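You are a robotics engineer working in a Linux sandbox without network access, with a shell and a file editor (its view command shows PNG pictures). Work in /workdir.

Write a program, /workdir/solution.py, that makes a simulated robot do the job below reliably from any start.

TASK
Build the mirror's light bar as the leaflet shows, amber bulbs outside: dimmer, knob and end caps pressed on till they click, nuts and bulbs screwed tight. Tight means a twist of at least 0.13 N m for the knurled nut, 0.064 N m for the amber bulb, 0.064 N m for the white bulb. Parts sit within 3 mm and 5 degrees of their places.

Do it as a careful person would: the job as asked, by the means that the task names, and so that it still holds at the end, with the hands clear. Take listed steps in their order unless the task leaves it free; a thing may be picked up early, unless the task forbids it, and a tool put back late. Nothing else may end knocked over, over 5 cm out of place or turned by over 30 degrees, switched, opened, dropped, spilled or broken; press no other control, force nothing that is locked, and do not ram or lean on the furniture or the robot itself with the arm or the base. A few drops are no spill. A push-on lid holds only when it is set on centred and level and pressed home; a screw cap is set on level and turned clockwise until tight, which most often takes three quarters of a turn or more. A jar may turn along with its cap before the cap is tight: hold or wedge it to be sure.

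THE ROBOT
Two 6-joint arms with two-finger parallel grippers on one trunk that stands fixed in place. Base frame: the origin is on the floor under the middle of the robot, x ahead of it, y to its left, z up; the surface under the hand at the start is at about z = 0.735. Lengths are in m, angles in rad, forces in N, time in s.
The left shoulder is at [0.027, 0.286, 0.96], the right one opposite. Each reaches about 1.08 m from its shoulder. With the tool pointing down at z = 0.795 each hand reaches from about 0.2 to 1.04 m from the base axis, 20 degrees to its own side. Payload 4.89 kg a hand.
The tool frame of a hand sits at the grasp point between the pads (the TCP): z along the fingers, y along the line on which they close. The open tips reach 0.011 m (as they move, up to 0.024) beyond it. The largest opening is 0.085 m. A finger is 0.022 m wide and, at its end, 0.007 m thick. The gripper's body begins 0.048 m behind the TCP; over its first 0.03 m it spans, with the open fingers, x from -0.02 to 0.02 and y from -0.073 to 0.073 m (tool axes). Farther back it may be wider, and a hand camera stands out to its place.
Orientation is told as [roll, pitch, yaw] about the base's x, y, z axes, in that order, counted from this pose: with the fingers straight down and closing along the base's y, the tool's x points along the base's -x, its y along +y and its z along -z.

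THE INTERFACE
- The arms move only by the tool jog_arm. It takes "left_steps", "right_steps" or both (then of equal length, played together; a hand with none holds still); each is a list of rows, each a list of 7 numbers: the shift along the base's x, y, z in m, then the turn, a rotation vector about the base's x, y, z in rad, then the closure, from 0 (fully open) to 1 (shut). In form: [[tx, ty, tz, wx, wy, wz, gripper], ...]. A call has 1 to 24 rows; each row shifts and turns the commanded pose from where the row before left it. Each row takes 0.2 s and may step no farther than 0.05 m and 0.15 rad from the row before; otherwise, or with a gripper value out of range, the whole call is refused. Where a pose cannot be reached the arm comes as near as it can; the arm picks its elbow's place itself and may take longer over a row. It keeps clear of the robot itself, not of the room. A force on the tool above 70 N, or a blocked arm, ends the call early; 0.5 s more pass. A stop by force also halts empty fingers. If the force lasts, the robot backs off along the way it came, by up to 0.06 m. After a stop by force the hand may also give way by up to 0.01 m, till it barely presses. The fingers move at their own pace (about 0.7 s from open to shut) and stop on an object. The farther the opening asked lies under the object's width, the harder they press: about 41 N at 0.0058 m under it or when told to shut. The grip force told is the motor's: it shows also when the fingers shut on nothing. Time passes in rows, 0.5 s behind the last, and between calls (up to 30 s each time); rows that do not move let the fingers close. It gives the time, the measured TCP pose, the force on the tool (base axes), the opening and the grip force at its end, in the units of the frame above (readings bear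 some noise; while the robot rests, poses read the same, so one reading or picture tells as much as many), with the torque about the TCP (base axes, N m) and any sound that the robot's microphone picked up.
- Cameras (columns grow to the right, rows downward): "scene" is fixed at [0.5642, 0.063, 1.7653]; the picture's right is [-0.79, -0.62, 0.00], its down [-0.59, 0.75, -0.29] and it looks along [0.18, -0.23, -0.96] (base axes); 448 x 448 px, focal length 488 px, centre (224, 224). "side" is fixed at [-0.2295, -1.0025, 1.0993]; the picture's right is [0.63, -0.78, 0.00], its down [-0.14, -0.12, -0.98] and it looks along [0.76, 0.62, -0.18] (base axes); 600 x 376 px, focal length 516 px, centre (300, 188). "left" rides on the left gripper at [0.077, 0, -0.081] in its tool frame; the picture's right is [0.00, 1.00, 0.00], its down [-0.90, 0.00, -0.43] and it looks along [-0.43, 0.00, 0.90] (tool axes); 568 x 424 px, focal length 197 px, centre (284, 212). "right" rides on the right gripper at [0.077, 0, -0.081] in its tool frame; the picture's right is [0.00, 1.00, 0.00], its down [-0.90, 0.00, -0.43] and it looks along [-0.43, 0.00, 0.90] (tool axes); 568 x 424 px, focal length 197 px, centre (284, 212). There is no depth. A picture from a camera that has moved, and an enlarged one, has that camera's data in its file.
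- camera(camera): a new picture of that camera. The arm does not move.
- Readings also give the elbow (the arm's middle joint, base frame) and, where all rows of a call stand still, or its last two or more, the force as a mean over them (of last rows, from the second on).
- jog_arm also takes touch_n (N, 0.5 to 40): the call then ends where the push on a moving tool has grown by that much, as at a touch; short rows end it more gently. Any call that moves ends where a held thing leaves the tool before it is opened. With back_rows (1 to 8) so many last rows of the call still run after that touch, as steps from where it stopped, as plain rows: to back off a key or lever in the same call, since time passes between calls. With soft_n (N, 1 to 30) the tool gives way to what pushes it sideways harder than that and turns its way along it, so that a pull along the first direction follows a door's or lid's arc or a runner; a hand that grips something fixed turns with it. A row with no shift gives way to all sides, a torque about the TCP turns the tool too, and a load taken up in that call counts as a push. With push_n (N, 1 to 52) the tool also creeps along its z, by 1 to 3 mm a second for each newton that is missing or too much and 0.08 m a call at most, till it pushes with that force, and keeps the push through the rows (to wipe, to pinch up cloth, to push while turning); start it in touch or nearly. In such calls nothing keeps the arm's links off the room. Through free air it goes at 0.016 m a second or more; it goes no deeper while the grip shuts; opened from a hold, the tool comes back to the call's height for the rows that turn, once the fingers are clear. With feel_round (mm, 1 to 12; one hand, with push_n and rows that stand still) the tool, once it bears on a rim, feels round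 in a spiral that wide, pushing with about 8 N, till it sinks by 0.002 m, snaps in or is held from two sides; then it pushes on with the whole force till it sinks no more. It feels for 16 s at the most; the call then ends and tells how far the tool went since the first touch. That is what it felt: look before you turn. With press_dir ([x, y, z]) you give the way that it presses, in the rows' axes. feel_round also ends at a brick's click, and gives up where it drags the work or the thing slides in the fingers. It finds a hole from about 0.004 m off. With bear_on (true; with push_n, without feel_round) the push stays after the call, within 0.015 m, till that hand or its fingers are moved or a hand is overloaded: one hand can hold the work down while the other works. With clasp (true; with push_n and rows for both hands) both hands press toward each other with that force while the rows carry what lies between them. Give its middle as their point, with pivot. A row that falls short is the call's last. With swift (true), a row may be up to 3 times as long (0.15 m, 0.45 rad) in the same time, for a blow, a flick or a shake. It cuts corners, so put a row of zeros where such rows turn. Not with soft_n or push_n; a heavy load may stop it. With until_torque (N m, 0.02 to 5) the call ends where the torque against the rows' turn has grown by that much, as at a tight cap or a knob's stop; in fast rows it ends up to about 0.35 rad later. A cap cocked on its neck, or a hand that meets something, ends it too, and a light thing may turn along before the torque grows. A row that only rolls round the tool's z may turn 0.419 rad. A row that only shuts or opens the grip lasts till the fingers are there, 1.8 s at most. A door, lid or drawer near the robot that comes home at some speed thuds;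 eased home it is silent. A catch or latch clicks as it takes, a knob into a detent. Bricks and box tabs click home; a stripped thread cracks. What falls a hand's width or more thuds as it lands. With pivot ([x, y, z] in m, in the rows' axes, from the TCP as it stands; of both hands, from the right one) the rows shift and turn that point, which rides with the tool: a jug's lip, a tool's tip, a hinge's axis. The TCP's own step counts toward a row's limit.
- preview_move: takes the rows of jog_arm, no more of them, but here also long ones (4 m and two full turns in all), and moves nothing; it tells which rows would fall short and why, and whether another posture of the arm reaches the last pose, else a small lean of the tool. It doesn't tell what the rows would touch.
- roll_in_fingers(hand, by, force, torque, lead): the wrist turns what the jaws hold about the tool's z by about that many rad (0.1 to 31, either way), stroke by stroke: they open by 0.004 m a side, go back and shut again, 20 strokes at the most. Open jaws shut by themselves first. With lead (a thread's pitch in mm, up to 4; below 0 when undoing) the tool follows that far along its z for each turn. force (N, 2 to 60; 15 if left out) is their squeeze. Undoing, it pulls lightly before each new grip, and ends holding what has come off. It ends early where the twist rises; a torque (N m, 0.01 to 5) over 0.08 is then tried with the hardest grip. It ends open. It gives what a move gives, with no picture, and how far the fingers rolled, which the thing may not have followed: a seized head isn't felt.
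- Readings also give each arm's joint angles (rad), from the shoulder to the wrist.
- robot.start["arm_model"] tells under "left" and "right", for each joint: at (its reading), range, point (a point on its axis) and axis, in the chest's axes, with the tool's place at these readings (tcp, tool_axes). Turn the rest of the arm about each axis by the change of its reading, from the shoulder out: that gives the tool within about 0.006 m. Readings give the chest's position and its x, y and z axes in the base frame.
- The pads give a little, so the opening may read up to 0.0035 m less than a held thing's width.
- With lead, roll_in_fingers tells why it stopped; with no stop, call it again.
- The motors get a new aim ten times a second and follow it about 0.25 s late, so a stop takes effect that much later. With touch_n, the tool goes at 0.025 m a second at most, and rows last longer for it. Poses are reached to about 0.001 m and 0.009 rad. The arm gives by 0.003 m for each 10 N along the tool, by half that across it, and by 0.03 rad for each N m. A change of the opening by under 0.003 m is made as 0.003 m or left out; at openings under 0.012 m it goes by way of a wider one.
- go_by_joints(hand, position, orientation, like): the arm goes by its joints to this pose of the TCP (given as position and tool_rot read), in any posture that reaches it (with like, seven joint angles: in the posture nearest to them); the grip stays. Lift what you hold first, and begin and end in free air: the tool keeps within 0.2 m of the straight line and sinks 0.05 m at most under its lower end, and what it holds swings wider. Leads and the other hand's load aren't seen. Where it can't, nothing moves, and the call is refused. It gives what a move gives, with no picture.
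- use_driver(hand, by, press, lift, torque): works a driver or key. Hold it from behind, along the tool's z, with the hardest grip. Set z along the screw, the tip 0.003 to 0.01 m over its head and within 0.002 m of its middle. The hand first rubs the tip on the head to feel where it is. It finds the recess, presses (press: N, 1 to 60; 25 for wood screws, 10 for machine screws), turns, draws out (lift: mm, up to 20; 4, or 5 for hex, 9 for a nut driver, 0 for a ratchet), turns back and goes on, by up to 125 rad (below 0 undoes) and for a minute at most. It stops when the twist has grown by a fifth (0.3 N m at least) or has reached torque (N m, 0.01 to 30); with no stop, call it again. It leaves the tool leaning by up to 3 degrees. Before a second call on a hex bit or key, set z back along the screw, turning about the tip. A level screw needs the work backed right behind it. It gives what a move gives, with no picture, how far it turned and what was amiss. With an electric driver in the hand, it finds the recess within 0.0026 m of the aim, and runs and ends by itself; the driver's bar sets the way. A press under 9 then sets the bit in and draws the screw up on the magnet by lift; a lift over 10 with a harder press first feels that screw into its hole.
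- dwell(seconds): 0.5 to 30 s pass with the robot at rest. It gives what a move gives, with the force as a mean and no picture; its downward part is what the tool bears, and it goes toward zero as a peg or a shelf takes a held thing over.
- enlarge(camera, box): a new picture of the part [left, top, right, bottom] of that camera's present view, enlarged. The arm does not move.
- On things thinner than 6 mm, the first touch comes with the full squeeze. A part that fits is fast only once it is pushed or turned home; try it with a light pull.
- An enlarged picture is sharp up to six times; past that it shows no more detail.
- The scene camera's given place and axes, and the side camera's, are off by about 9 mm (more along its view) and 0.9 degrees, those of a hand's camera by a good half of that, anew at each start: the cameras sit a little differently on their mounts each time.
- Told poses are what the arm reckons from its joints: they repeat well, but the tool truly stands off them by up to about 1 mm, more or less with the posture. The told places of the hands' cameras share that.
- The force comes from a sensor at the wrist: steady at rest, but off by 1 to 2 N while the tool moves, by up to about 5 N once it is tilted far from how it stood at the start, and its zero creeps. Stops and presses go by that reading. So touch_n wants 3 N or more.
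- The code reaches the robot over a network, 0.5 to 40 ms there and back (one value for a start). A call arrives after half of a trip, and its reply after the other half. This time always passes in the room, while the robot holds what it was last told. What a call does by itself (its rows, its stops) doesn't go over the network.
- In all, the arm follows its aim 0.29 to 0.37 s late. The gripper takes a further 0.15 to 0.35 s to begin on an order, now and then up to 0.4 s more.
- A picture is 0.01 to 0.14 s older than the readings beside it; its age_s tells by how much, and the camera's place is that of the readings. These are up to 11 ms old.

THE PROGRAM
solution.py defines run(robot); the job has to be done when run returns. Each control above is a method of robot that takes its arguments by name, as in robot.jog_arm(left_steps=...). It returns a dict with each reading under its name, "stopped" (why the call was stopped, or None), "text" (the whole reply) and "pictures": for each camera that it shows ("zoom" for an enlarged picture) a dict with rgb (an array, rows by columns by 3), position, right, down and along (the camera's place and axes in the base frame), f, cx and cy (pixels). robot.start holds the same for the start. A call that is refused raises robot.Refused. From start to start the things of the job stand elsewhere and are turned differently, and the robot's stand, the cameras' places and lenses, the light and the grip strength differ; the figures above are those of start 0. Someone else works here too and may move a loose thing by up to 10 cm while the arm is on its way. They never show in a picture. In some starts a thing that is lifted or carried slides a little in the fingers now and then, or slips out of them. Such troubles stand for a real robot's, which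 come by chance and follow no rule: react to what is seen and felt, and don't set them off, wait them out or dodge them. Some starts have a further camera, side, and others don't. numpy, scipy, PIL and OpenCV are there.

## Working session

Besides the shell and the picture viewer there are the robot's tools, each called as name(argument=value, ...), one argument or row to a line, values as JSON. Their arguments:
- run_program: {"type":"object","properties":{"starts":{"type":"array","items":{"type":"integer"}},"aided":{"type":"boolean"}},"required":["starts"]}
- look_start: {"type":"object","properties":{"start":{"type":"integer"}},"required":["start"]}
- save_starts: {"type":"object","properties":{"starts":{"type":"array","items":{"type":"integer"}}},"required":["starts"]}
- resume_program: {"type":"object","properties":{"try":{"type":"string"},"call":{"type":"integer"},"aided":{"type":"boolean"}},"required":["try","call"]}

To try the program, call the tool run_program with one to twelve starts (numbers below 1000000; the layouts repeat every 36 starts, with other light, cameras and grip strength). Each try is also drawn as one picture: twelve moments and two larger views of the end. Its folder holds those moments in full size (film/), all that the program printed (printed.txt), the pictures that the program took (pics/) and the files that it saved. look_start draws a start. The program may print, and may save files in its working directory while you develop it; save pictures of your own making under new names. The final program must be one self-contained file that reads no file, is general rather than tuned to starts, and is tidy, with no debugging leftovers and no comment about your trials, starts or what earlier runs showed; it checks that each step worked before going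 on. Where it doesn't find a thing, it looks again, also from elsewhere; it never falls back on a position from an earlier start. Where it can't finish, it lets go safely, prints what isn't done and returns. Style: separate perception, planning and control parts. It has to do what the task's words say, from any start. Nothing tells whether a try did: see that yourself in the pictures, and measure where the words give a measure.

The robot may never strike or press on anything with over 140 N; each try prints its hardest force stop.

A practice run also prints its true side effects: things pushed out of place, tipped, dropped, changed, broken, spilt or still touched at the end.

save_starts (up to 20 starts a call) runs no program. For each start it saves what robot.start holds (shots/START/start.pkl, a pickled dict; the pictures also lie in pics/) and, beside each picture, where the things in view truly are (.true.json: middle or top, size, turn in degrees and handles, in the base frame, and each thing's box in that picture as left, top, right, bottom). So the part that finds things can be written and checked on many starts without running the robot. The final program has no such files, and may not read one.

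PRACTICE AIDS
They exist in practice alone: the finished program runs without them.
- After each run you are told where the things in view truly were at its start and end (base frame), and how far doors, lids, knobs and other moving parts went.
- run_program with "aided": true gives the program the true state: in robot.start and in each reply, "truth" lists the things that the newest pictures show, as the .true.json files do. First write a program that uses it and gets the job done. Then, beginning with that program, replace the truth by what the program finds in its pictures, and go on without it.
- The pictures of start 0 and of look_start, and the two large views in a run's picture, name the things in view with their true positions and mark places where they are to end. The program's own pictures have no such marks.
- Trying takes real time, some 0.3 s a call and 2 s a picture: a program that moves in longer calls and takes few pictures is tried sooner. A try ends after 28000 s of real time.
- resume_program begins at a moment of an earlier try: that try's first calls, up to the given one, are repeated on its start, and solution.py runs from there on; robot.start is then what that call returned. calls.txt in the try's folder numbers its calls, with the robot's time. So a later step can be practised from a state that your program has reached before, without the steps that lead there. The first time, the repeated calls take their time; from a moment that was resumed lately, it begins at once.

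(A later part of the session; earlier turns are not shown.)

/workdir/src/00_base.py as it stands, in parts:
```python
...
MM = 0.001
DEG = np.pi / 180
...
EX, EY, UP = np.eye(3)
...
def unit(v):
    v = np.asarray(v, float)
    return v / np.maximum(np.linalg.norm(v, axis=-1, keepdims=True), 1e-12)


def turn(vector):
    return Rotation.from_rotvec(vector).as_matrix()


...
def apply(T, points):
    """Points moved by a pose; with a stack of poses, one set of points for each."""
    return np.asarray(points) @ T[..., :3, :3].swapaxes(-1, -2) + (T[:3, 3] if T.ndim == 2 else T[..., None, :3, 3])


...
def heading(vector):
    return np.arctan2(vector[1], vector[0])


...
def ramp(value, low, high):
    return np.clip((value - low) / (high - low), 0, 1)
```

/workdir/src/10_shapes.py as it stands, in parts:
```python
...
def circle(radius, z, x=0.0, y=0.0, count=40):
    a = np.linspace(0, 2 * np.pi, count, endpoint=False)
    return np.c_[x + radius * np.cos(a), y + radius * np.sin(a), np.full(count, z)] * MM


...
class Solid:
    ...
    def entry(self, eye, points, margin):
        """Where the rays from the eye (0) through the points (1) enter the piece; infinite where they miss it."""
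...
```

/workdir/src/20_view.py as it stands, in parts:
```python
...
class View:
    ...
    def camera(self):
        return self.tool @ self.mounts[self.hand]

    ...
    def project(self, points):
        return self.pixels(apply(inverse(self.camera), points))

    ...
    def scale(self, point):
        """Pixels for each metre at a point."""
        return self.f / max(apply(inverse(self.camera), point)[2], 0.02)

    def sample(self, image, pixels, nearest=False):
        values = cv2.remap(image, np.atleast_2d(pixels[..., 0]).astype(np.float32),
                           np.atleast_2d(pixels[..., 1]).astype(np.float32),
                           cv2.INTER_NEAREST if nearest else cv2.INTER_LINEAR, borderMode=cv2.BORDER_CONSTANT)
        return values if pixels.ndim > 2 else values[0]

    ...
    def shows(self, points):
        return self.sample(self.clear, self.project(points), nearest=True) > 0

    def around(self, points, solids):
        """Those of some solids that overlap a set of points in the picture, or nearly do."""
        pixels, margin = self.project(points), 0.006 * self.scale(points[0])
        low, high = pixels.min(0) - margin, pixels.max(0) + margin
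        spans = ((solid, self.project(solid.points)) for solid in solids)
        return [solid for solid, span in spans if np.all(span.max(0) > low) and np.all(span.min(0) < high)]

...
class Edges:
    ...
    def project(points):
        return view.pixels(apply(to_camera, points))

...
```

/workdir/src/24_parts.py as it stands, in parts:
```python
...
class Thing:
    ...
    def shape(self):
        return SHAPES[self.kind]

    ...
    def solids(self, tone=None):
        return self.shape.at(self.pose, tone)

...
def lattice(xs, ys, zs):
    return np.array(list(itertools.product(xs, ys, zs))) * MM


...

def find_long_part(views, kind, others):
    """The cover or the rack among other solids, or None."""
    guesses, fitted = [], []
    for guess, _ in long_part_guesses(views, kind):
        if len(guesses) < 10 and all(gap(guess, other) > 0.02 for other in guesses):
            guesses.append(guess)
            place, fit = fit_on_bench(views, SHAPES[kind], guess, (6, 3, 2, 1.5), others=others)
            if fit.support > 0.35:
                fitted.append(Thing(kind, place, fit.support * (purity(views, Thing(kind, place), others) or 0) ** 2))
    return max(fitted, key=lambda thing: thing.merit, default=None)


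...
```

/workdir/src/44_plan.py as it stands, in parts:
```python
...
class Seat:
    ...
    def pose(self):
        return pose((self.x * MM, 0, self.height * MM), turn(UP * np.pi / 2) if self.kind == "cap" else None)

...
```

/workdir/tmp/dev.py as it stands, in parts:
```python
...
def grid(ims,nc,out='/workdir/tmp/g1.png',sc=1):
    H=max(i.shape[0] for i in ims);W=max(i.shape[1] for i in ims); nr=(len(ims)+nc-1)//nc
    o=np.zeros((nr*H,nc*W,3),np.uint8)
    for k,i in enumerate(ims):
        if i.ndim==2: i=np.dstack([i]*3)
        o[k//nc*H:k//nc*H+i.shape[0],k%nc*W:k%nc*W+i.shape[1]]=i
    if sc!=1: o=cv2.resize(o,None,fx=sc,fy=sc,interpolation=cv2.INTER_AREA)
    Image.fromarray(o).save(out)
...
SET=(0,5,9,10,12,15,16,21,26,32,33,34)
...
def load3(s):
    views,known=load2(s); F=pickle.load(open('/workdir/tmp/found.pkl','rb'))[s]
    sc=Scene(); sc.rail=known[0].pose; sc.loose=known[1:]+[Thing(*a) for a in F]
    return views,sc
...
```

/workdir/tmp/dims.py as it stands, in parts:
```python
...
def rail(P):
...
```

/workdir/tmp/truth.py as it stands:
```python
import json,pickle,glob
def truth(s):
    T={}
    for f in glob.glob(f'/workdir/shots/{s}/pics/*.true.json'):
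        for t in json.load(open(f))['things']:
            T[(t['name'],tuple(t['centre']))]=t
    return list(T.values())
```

```bash
cd /workdir && cat tmp/dev.py tmp/p1.py tmp/p2.py tmp/m_collect.py; ls tmp runs
```

```text
import glob,json,pickle,sys,os
from PIL import Image
for _f in sorted(glob.glob('/workdir/src/[0-8]*.py')): exec(compile(open(_f).read(),_f,'exec'))
np.set_printoptions(precision=4,suppress=True,linewidth=170)
TOOL_DOWN=np.diag([-1.,1,-1])
def toolof(st,h): return pose(st[h+'_position'],Rotation.from_euler('xyz',st[h+'_tool_rot']).as_matrix()@TOOL_DOWN)
def loadpic(f):
    p=json.load(open(f[:-4]+'.json')); p['rgb']=np.array(Image.open(f).convert('RGB')); return p
def camtool(p): return pose(p['position'],Rotation.from_matrix(np.array([p['right'],p['down'],p['along']]).T).as_matrix())@inverse(CAMERA_ON_TOOL)
def draw(view,items,scale=1,img=None,col=(255,0,255)):
    im=cv2.resize(view.rgb,None,fx=scale,fy=scale,interpolation=cv2.INTER_CUBIC) if img is None else img
    for shape,T in items:
        tc=inverse(view.camera)@T
        P,n,t=visible_outline(view,shape,tc,[])
        for q in view.pixels(apply(tc,P)):
            q=np.round((q+0.5)*scale-0.5).astype(int)
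            if 0<=q[0]<im.shape[1] and 0<=q[1]<im.shape[0]: im[q[1],q[0]]=col
    return im
def grid(ims,nc,out='/workdir/tmp/g1.png',sc=1):
    H=max(i.shape[0] for i in ims);W=max(i.shape[1] for i in ims); nr=(len(ims)+nc-1)//nc
    o=np.zeros((nr*H,nc*W,3),np.uint8)
    for k,i in enumerate(ims):
        if i.ndim==2: i=np.dstack([i]*3)
        o[k//nc*H:k//nc*H+i.shape[0],k%nc*W:k%nc*W+i.shape[1]]=i
    if sc!=1: o=cv2.resize(o,None,fx=sc,fy=sc,interpolation=cv2.INTER_AREA)
    Image.fromarray(o).save(out)
sys.path.insert(0,'/workdir/tmp')
from truth import truth
import time
def load(s,run='020'):
    D=pickle.load(open(f'/workdir/runs/{run}_start{s}/D.pkl','rb'))
    return [View(p,h,tool,op,D['mounts']) for t,h,tool,op,p in D['views']],D['rail']
SET=(0,5,9,10,12,15,16,21,26,32,33,34)
def mosaic(views,z,G=None):
    G=G or BENCH
    st=[]
    for v in views:
        px=G.pixels(v,TABLE+z); im=v.sample(v.smooth,px); m=v.sample(v.clear,px,nearest=True)>0
        im[~m]=np.nan; st.append(im)
    import warnings
    with warnings.catch_warnings():
        warnings.simplefilter('ignore'); return np.nan_to_num(np.nanmedian(st,0)).astype(np.uint8)
def load2(s):
    views,_=load(s); m,k=pickle.load(open('/workdir/tmp/cal.pkl','rb'))[s]; views[0].mounts.update(m)
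    return views,[Thing(*a) for a in k]
NAMES={'dimmer':'dimmer module','cap':'end cap','nut':'knurled nut','knob':'dimmer knob','sleeve':'lamp sleeve','rosette':'brass rosette','cover':'steel cover'}
WANT=['dimmer']+['nut','cap','amber bulb','white bulb']*2+['knob']+['rosette','sleeve']*4
def load3(s):
    views,known=load2(s); F=pickle.load(open('/workdir/tmp/found.pkl','rb'))[s]
    sc=Scene(); sc.rail=known[0].pose; sc.loose=known[1:]+[Thing(*a) for a in F]
    return views,sc
def showmap(sc,H=None):
    H=sc.heights() if H is None else H
    im=cv2.applyColorMap(np.clip(np.sqrt(H/0.18)*255,0,255).astype(np.uint8),cv2.COLORMAP_TURBO)[...,::-1].copy()
    im[(H==0)&sc.firm]=(200,200,200); im[(H==0)&~sc.firm]=(90,90,90)
    return im[::-1,::-1].copy()
exec(open('/workdir/tmp/dev.py').read())
def job(s):
    views,sc=load3(s); sc.clutter,sc.firm=pickle.load(open('tmp/maps.pkl','rb'))[s]; del views
    st=pickle.load(open(f'shots/{s}/start.pkl','rb')); arms={h:Arm(st,h) for h in HANDS}; out=[]; T0=time.time()
    for seat in [x for step in LEAFLET for x in step]:
        P=apply(sc.rail,seat.pose[:3,3])
        th=min([t for t in sc.loose if t.kind==seat.kind],key=lambda t:np.linalg.norm(t.middle-P)); o=seat.kind[:3]+':'
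        for k in range(4):
            m=Planner(arms,sc,th).toward(seat)
            if m is None: o+='FAIL'; break
            tp=th.pose@m.grasp; tq=m.goal@m.grasp
            tl=lambda T:f'{angle_between(T[:3,2],-UP)/DEG:.0f}'
            o+=f'{m.hand[0].upper()}{m.cost:.1f}'+(f'({tl(tp)},{tl(tq)})' if tl(tp)+tl(tq)!='00' else '')+('n' if m.opening-m.width<0.01 else '')
            if m.final: break
            o+='>'; th.pose=m.goal
        sc.loose.remove(th); sc.built.append(Thing(seat.kind,seat.pose)); out.append(o)
    return f'{s} {time.time()-T0:.0f}s '+' '.join(out)
import multiprocessing as mp
cv2.setNumThreads(1)
for r in mp.Pool(2).imap(job,list(map(int,sys.argv[1:])) or SET): print(r,flush=True)
exec(open('/workdir/tmp/dev.py').read())
for s,k,xy in ((5,'cap',(.99,.01)),(9,'cap',(.89,.3)),(16,'cap',(.93,-.28)),(16,'cap',(.66,.27)),(21,'cap',(1.06,.13)),(32,'cap',(1,-.39)),(33,'cap',(1,.13)),(34,'cap',(.94,-.52)),(0,'white bulb',(.65,.09))):
    views,sc=load3(s); sc.clutter,sc.firm=pickle.load(open('tmp/maps.pkl','rb'))[s]; del views
    st=pickle.load(open(f'shots/{s}/start.pkl','rb')); arms={h:Arm(st,h) for h in HANDS}
    th=min([t for t in sc.loose if t.kind==k],key=lambda t:np.linalg.norm(t.middle[:2]-xy))
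    P=Planner(arms,sc,th); o=[]
    for up in next_ups(th):
        g=list(grips(th,up)); tools=np.array([a[0] for a in g])
        r=sum(np.isfinite(strain(a,tools,HOVER*way_out(tools))).sum() for a in arms.values())
        pk=picks(arms,P.space,th,up); sp=P.spots((0.66,0)); tb=P.to_bench(th,up,sp)
        o.append(f'grips {len(g)} reach {r} picks {len(pk)} {[round(float(m.cost),1) for m in pk[:2]]} bench {len(tb)} {[(round(float(m.cost),1),m.goal[:2,3].round(2).tolist()) for m in tb[:1]]}')
    print(s,th.middle,round(heading(th.pose[:,0])/DEG),o)

import pickle
def run(robot):
    link=Link(robot); H={n:Hand(link,n) for n in HANDS}; D=[]
    space=Space(np.full(BENCH.shape,0.11,np.float32))
    def see(h,T,tag):
        H['left' if h.name=='right' else 'right'].park(space)
        h.travel(T,space); v=h.look(); D.append((tag,v)); return v
    ST={'right':[(0.65,-0.28,0),(0.65,-0.56,0),(0.84,-0.52,-0.15),(0.82,-0.24,-0.15)],'left':[(0.65,0.0,0),(0.65,0.28,0),(0.84,0.26,-0.15),(0.80,0.0,-0.15)]}
    def dump(rail):
        pickle.dump(dict(mounts=link.mounts,rail=rail,views=[(t,v.hand,v.tool,v.opening,dict(rgb=v.rgb,f=v.f,cx=v.centre[0]+.5,cy=v.centre[1]+.5)) for t,v in D]),open('D.pkl','wb'))
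    for n in HANDS:
        for x,y,t in ST[n]: see(H[n],raised(H[n].arm,pose((x,y,1.04),tool_axes(0,t)),1.04),'wide')
    dump(None)
    rail=find_long_part([v for t,v in D],'rail')
    for n in HANDS[::-1]:
        h=H[n]
        for along,axes in ((0.07,tool_axes(1.5)),(0.1,tool_axes(0)),(0.07,tool_axes(-1.5)),(0.05,turn(-h.side*EX*0.4)@tool_axes(0,-0.2))):
            T=viewpoint(h.arm,space,apply(rail,(h.side*along,0,0.04)),[axes],0.25)
            if T is None: print('none',n,along); continue
            see(h,T,'cal')
        m,rail,fit=calibrate_mount([v for t,v in D if v.hand==n],rail); link.mounts[n]=m
        print(n,round(fit.support,2),fit.count,rail[:2,3].round(4),round(heading(rail[:,0])/DEG,2))
    dump(rail)
runs:
003_start0
004_start0
005_start0
006_start1
007_start0
008_start0
009_start1
009_start16
009_start4
009_start6
009_start8
009_start9
010_start0
011_start0
012_start0
013_start0
014_start0
015_start0
016_start0
017_start0
018_start0
019_start0
019_start13
019_start15
019_start16
019_start17
019_start2
019_start21
019_start32
019_start33
019_start5
019_start7
019_start9
020_start0
020_start10
020_start12
020_start15
020_start16
020_start21
020_start26
020_start32
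020_start33
020_start34
020_start5
020_start9

tmp:
P.pkl
a1.py
b1.py
ba.py
c1.py
c2.py
cal.pkl
d1.py
dev.py
dims.py
dims2.py
explib.py
found.pkl
g1.png
g2.png
g3.png
geo.py
grid.py
ims.pkl
leaf.png
m1.py
m2.py
m3.py
m4.py
m5.py
m6.py
m7.py
m8.py
m_collect.py
m_scene0.png
m_scene1.png
m_scene2.png
maps.pkl
mm.py
mont.py
mounts.pkl
p1.py
p2.py
s1.py
s2.py
showD.py
t_ik.py
truth.py
vis0.py
xlib.py
```

View /workdir/start0/pics/000_scene.png

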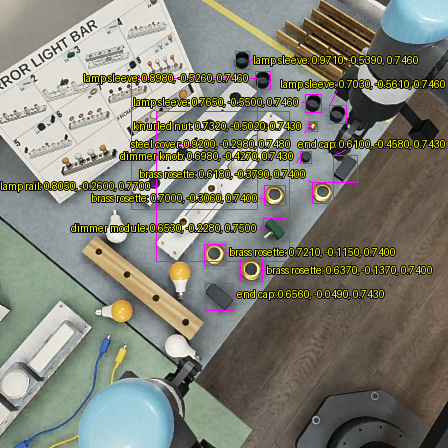

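View /workdir/tmp/leaf.png

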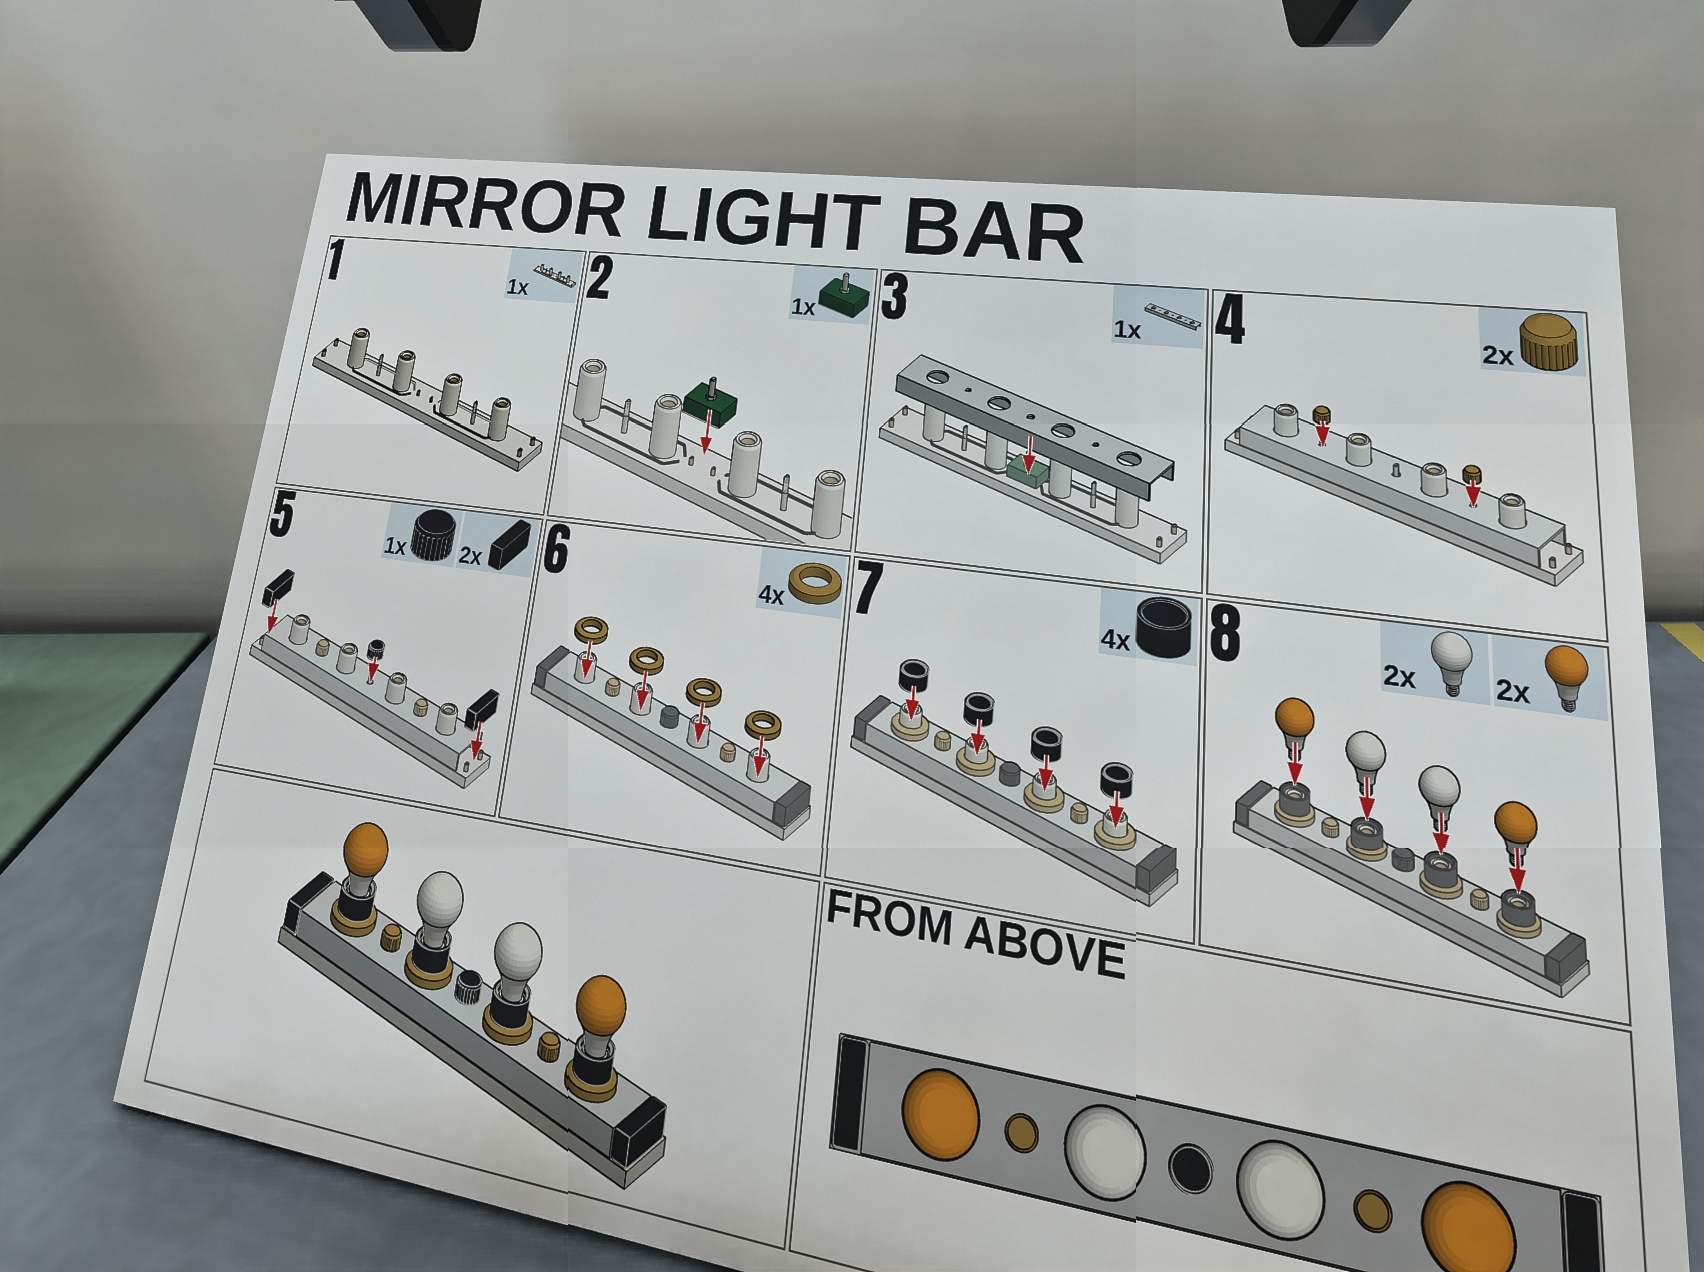

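```bash
cd /workdir && cat tmp/truth.py tmp/m8.py tmp/xlib.py | head -150; ls runs/020_start0 runs/020_start0/pics | head -50
```

```text
import json,pickle,glob
def truth(s):
    T={}
    for f in glob.glob(f'/workdir/shots/{s}/pics/*.true.json'):
        for t in json.load(open(f))['things']:
            T[(t['name'],tuple(t['centre']))]=t
    return list(T.values())
def run(robot):
    x=X(robot); h='right'
    x.go('left',pose((0.42,0.52,1.08),tool_axes(0)))
    x.still(h,3); aim=x.tool(h)
    rng=np.random.default_rng(1)
    def err(): 
        t=x.tool(h); return np.r_[(t[:3,3]-aim[:3,3])*1000,turn_vector(t@inverse(aim))*1000].round(1)
    for i in range(7):
        T=pose((rng.uniform(.6,.85),rng.uniform(-.5,-.1),0.93),tool_axes(rng.uniform(-2,2),rng.uniform(-.3,.3)*(i%2)))
        path=[aim]+x.A[h].sweep(np.delete(x.st[h+'_joint angles'],2),x.A[h].solve(T))
        x.rows(h,[[*(b[:3,3]-a[:3,3]),*turn_vector(b@inverse(a)),0] for a,b in zip(path,path[1:])]); aim=T
        e=[err()]
        for k in range(2): x.still(h,1); e.append(err())
        st=[0.02,0.005,0.002,0.001,0.0005,0.003,0.01][i]
        x.rows(h,[[0,0,-st,0,0,0,0]]*4); aim=shifted(aim,-UP*st*4); e.append(err()); x.still(h,1); e.append(err())
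        print(st,*e)

import pickle
np.set_printoptions(precision=4,suppress=True,linewidth=170)
class X:
    def __init__(s,robot,start=None):
        s.r=robot; s.st=robot.start; s.g={h:0.0 for h in HANDS}; s.D=[]
        s.A={h:Arm(START0 if 'arm_model' not in robot.start else robot.start,h) for h in HANDS}
        for h in HANDS:
            s.g[h]=float(np.clip(1-s.st[h+'_opening']/0.0852,0,1))
            if s.st[h+'_grasp_force']>5: s.g[h]=min(1,s.g[h]+0.08)
    def tool(s,h): return pose(s.st[h+'_position'],Rotation.from_euler('xyz',s.st[h+'_tool_rot']).as_matrix()@np.diag([-1.,1,-1]))
    def say(s,tag,h='right'):
        t=s.st; txt=[l for l in t['text'].split('\n') if not l.startswith(("left_","right_","chest","t:","right joints","left joints"))]
        print(tag,np.array(t[h+'_position']),'F',np.round(t[h+'_wrist_force'],1),'T',np.round(t[h+'_torque'],3),'op',t[h+'_opening'],'gf',t[h+'_grasp_force'],' | '.join(txt)[:400])
    def rows(s,h,rows,**k):
        for i in range(0,len(rows),24):
            s.st=s.r.jog_arm(**{h+'_steps':[[float(v) for v in r] for r in rows[i:i+24]]},**k)
            if s.st['stopped']: break
    def go(s,h,T):
        q=s.A[h].solve(T)
        if np.isnan(q[0]): print('unreach',h,T[:3,3]); raise SystemExit
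        path=[s.tool(h)]+s.A[h].sweep(np.delete(s.st[h+'_joint angles'],2),q)
        s.rows(h,[[*(b[:3,3]-a[:3,3]),*turn_vector(b@inverse(a)),s.g[h]] for a,b in zip(path,path[1:])]+[[0]*6+[s.g[h]]])
        if s.st['stopped']: s.say('go stopped',h)
        s.line(h,T)
    def line(s,h,T,step=0.02,**k):
        a=s.tool(h); d=T[:3,3]-a[:3,3]; w=turn_vector(T@inverse(a))
        n=int(max(np.linalg.norm(d)/step,np.linalg.norm(w)/0.1))+1
        s.rows(h,[[*(d/n),*(w/n),s.g[h]]]*n+([] if 'touch_n' in k else [[0]*6+[s.g[h]]]),**k)
    def by(s,h,d,step=0.02,**k): s.line(h,shifted(s.tool(h),np.array(d,float)),step,**k)
    def grip(s,h,w):
        s.g[h]=float(np.clip(1-w/0.0852,0,1)); s.rows(h,[[0]*6+[s.g[h]]]*2)
    def still(s,h,n,**k): s.rows(h,[[0]*6+[s.g[h]]]*n,**k)
    def pic(s,tag,h,box=(95,0,473,282)):
        p=s.r.enlarge(camera=h,box=list(box))['pictures']['zoom']; s.D.append((tag,h,s.tool(h),s.st[h+'_opening'],p)); pickle.dump(s.D,open('D.pkl','wb'))
def toolR(z,y):
    z=unit(z); y=unit(y-(y@z)*z); return np.c_[np.cross(y,z),y,z]
RAIL=flat((0.80507,-0.25936),-89.958*DEG+np.pi,0.0003)
def onrail(x,y,z): return apply(RAIL,np.array([x,y,z])*MM)
START0={'arm_model': {'left': {'at': [0.23859, 0.2248, 0.0, 1.51512, 1.73992, 1.57045, 0.23859], 'range': [[-2.96706, 2.96706], [-1.65806, 1.95477], [0.0, 0.0], [0.03491, 2.86234], [-1.15192, 4.76475], [-2.96706, 2.96706], [-3.05433, 3.05433]], 'point': [[0.06, 0.42, 0.0], [0.0274, 0.2859, 0.0], [0.0274, 0.2859, 0.0], [0.1504, 0.3908, 0.4143], [0.5259, 0.2995, 0.3483], [0.4958, 0.1761, 0.3483], [0.593, 0.1524, 0.2483]], 'axis': [[0.0, 0.0, -1.0], [0.2363, 0.9717, 0.0], [0.0, 0.0, 0.0], [0.2363, 0.9717, 0.0], [-0.2363, -0.9717, 0.0], [0.9717, -0.2363, -0.0001], [0.0001, 0.0003, 1.0]], 'slides': [False, False, False, False,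 False, False, False], 'tcp': [0.593, 0.1524, 0.1062], 'tool_axes': [[-1.0, 0.0, 0.0001], [0.0, 1.0, -0.0003], [-0.0001, -0.0003, -1.0]]}, 'right': {'at': [-0.11432, 0.13142, 0.0, 1.59925, 1.73049, 1.57097, -0.11484], 'range': [[-2.96706, 2.96706], [-1.65806, 1.95477], [0.0, 0.0], [0.03491, 2.86234], [-1.15192, 4.76475], [-2.96706, 2.96706], [-3.05433, 3.05433]], 'point': [[0.06, -0.42, 0.0], [0.0757, -0.2829, 0.0], [0.0757, -0.2829, 0.0], [0.1161, -0.4194, 0.4213], [0.5006, -0.4635, 0.359], [0.5151, -0.3374, 0.359], [0.6144, -0.3488, 0.259]], 'axis': [[0.0, 0.0, 1.0], [0.1141, 0.9935, 0.0], [0.0, 0.0, 0.0], [0.1141, 0.9935, 0.0], [-0.1141, -0.9935, 0.0], [-0.9935, 0.1141, 0.0], [-0.0001, -0.0001, -1.0]], 'slides': [False, False, False, False, False, False, False], 'tcp': [0.6144, -0.3488, 0.1169], 'tool_axes': [[-1.0, -0.0006, 0.0001], [-0.0006, 1.0, -0.0001], [-0.0001, -0.0001, -1.0]]}}, 'chest position': [-0.0001, 0.0001, 0.9601]}
M0={'right':CAMERA_ON_TOOL@nudge(np.array([2.1,3.6,7.3,4.7,4.3,3.9])*1e-3)}
def refit(x,h,guess,tag='rail'):
    x.still(h,2); x.pic(tag,h); d=x.D[-1]; v=View(d[4],h,d[2],d[3],M0)
    sh=SHAPES['rail']; only=Shape([Solid(s.points,0) for s in sh.solids[1:5]],[]); only.bores=[Bore(only.solids[i],b.rims) for i,b in enumerate(sh.bores)]
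    P,fit=fit_on_bench([v],only,guess,(4,2,1.2,1),(0.003,0.003,0.0003,1e-5,1e-5,0.02))
    print('rail',P[:3,3],round(heading(P[:,0])/DEG,2),round(fit.support,2),fit.count); return P
def pick(x,h,xy,z,yaw,w,pre=0.016):
    G=pose((xy[0],xy[1],z),tool_axes(yaw)); x.grip(h,min(w+pre,0.0852)); x.go(h,shifted(G,UP*0.09)); x.still(h,2); x.pic('hover',h)
    x.line(h,G); x.grip(h,w-0.008); x.say('grip'); x.pic('grip',h); x.by(h,(0,0,0.9-z)); return G
runs/020_start0:
D.pkl
calls.txt
film
film.png
pics
printed.txt
solution.py

runs/020_start0/pics:
000_left.json
000_left.png
000_right.json
000_right.png
000_scene.json
000_scene.png
000_side.json
000_side.png
004_zoom.json
004_zoom.png
006_zoom.json
006_zoom.png
008_zoom.json
008_zoom.png
011_zoom.json
011_zoom.png
015_zoom.json
015_zoom.png
017_zoom.json
017_zoom.png
019_zoom.json
019_zoom.png
022_zoom.json
022_zoom.png
024_zoom.json
024_zoom.png
027_zoom.json
027_zoom.png
029_zoom.json
029_zoom.png
032_zoom.json
032_zoom.png
038_zoom.json
038_zoom.png
040_zoom.json
040_zoom.png
043_zoom.json
043_zoom.png
045_zoom.json
045_zoom.png
```

```bash
cd /workdir && cat > tmp/h1.py <<'EOF'
exec(open('/workdir/tmp/dev.py').read())
ims=[]
for s in SET:
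    views,sc=load3(s)
    for th in [t for t in sc.loose if t.kind=='cap' and not t.upright]:
        row=[]
        for z in (0,28):
            n=th.pose[:3,2]*(1 if z else -1)
            X,Y=np.meshgrid(np.arange(-32,32,0.5),np.arange(-11,11,0.5))
            P=apply(th.pose,np.dstack([X,Y,0*X+z]).reshape(-1,3)*MM).reshape(*X.shape,3); c=P.mean((0,1))
            vs=sorted([v for v in views if v.shows(P.reshape(-1,3)[::50]).all()],key=lambda v:-v.scale(c)*(unit(v.camera[:3,3]-c)@n))[:2]
            for v in vs:
                im=v.sample(v.rgb,v.project(P)).astype(float); m=np.median(im[12:-12,20:-20])
                im=np.clip(im/m*128,0,255).astype(np.uint8).copy()
                cv2.putText(im,f'{s} {v.scale(c)*(unit(v.camera[:3,3]-c)@n)/1000:.2f} {m:.0f}',(0,8),0,0.3,(255,0,0))
                row.append(im)
            row+= [np.zeros((44,128,3),np.uint8)]*(2-len(vs))
        ims+=row
        tr=min([t for t in truth(s) if t['name']=='end cap'],key=lambda t:np.linalg.norm(np.array(t['centre'])-th.middle))
print(tr)
grid(ims,8,sc=1.5)
EOF
python3 tmp/h1.py
```

```text
{'name': 'end cap', 'centre': [0.943, -0.52, 0.743], 'size': [0.017, 0.058, 0.028], 'yaw': -18.0, 'tilt': 90, 'foot_top_z': [0.735, 0.752], 'box': [21, 289, 57, 307]}
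```

View /workdir/tmp/g1.png

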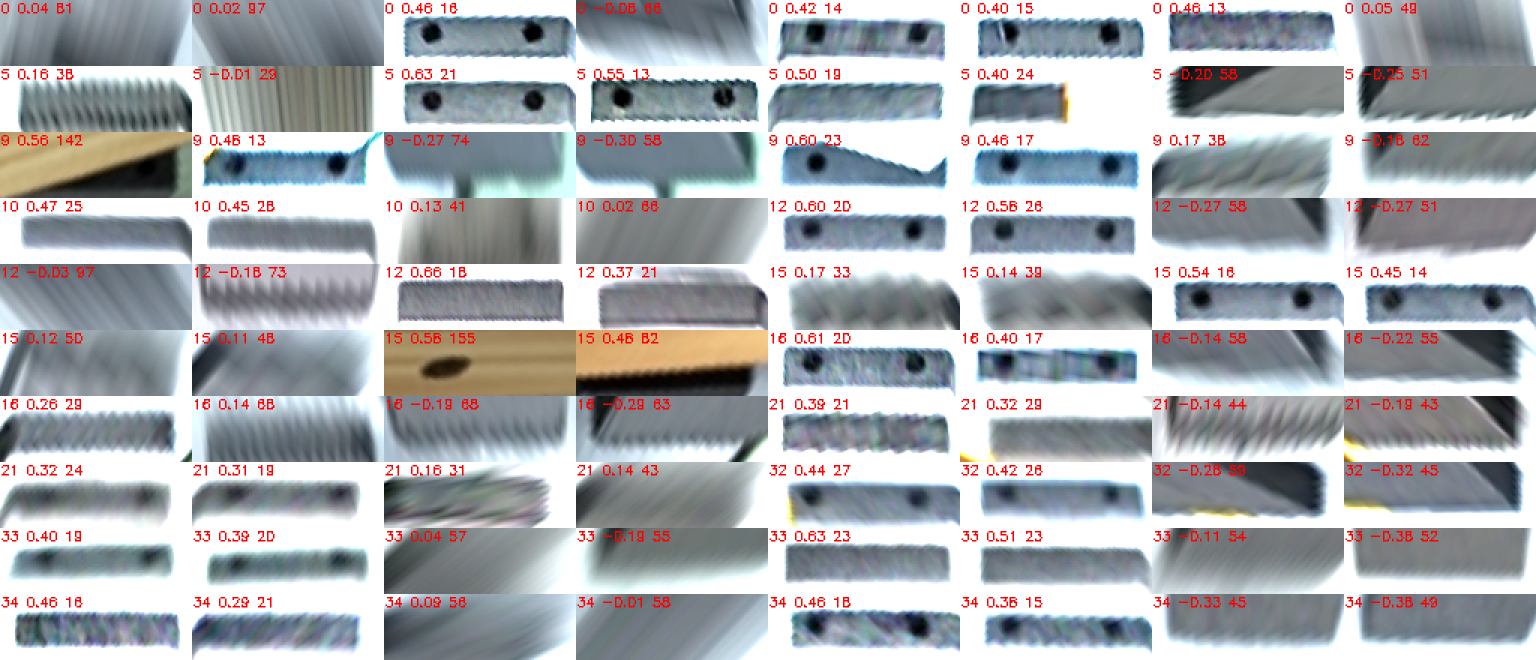

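```bash
cd /workdir && python3 - <<'EOF'
import re
p='src/24_parts.py'; s=open(p).read()
s=s.replace('''def find_long_part(views''','''# Black parts that only their holes tell top from bottom: the holes' places, and the half spans of the faces, in mm.
HOLED_FACES = {"cap": ((-17, 17), (25, 5)), "knob": ((0,), (7, 7))}


def hole_evidence(view, thing, others):
    """Above 0 if the picture shows holes in a part's bottom face, below 0 if it shows that face plain."""
    places, (long, short) = HOLED_FACES[thing.kind]
    face, eye = apply(thing.pose, lattice(range(-long, long + 1, 2), range(-short, short + 1, 2), (0,))), view.camera[:3, 3]
    facing = unit(eye - face.mean(0)) @ -thing.pose[:3, 2]
    hidden = any((solid.entry(eye, face, 0.001) < 0.99).any() for solid in view.around(face, others))
    if facing < 0.25 or hidden or not view.shows(face).all():
        return 0.0
    light = view.smooth.mean(2)
    cores = np.vstack([circle(1.5, 0, x, count=8) for x in places]) + lattice(range(-3, 4), range(-3, 4), (0,))[:, None]
    darkest = view.sample(light, view.project(apply(thing.pose, cores))).mean(1).min()
    ratio = darkest / max(np.median(view.sample(light, view.project(face))), 1)
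    return (1 - 2 * ramp(ratio, 0.65, 0.9)) * ramp(facing * view.scale(thing.middle), 200, 700)


def right_way_up(views, thing, others):
    """A part's pose, turned over if the pictures show its holes to be on the other side."""
    if thing.kind not in HOLED_FACES:
        return thing.pose
    over = Thing(thing.kind, thing.pose @ pose(2 * thing.shape.middle, turn(EX * np.pi)))
    evidence = sum(hole_evidence(view, over, others) - hole_evidence(view, thing, others) for view in views)
    return over.pose if evidence > 0.1 else thing.pose


def find_long_part(views''')
open(p,'w').write(s)
EOF
cat > tmp/h2.py <<'EOF'
exec(open('/workdir/tmp/dev.py').read())
for s in SET:
    views,sc=load3(s); o=''
    for th in [t for t in sc.loose if t.kind in('cap','knob')]:
        ot=sc.solids([th]); over=Thing(th.kind, th.pose @ pose(2 * th.shape.middle, turn(EX * np.pi)))
        f=lambda t:[round(float(e),2) for e in (hole_evidence(v,t,ot) for v in views) if e]
        if th.kind=='cap': o+=f' | {"up" if th.upright else "flat"} {f(th)} {f(over)}'
        else: o+=f' | knob {sum(f(th)):.1f} {max(f(over),default=0):.1f} {sum(f(over)):.1f}'
    print(s,o)
for s in (15,16):
    views,sc=load3(s); c=[t for t in sc.loose if t.kind=='cover'][0]; print(c.pose[:3,3],heading(c.pose[:,0])/DEG,sc.rail[:3,3],heading(sc.rail[:,0])/DEG)
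EOF
python3 tmp/h2.py
```

```text
0  | flat [] [0.53] | flat [0.4, 0.43] [-0.4] | knob 0.0 -0.5 -8.1
5  | flat [] [0.49, 0.86, 0.54, 0.69] | flat [-0.04, -0.37, -0.42, -0.71] [] | knob 0.0 -0.0 -2.1
9  | flat [0.5, 0.14, 0.01, 0.56] [] | flat [0.51, 0.46, 0.43, 0.69] [] | knob 0.0 -0.8 -10.5
10  | flat [-0.03, -0.15, -0.35] [] | up [] [-0.56, -0.41, -0.73, -0.71, -1.0, -0.93, -1.0, -0.53, -0.31] | knob 0.0 -0.6 -8.8
12  | flat [0.07, 0.38, 0.28, 0.04, 0.18, 0.76, 0.7, 0.74, 0.77, 0.54] [] | flat [] [-0.57, -0.35] | knob 0.0 -0.6 -7.1
15  | flat [] [0.06, 0.3, 0.5, 0.67, 0.33, 0.25, 0.62, 0.15] | flat [] [] | knob 0.0 -0.6 -10.1
16  | flat [0.39, 0.21, 0.2, 0.03, 0.23, 0.77] [] | flat [-0.01] [] | knob 0.0 -0.3 -9.2
21  | flat [-0.24, -0.1, -0.09, -0.22, -0.22] [] | flat [0.22, 0.23] [] | knob 0.0 -0.5 -5.5
26  | up [] [-0.66, -0.66, -1.0, -1.0, -0.31, -1.0, -1.0, -1.0] | up [] [-0.44, -0.82, -0.59, -0.92, -1.0, -0.15] | knob 0.0 -0.2 -2.5
32  | flat [0.42, 0.29, 0.31, 0.3, 0.2, 0.14, 0.47] [] | up [] [-0.44, -0.46, -0.94, -0.77, -1.0, -1.0, -0.33] | knob 0.0 -0.4 -6.1
33  | flat [-0.01, 0.39, 0.36, 0.32] [] | flat [-0.04, -0.0, -0.31, 0.1, -0.2, -0.44, -0.47] [] | knob 0.0 -0.0 -4.3
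34  | flat [-0.05, 0.17, 0.04] [] | flat [0.34, 0.2, 0.35, 0.51] [] | knob 0.0 -0.3 -6.9
[ 1.0112 -0.1698  0.7352] 84.64810487986126 [ 0.8496 -0.1676  0.7352] 88.51662064561673
[ 1.0413 -0.0921  0.7351] 91.41949226172717 [ 0.855  -0.0598  0.735 ] 90.0735930218738
```

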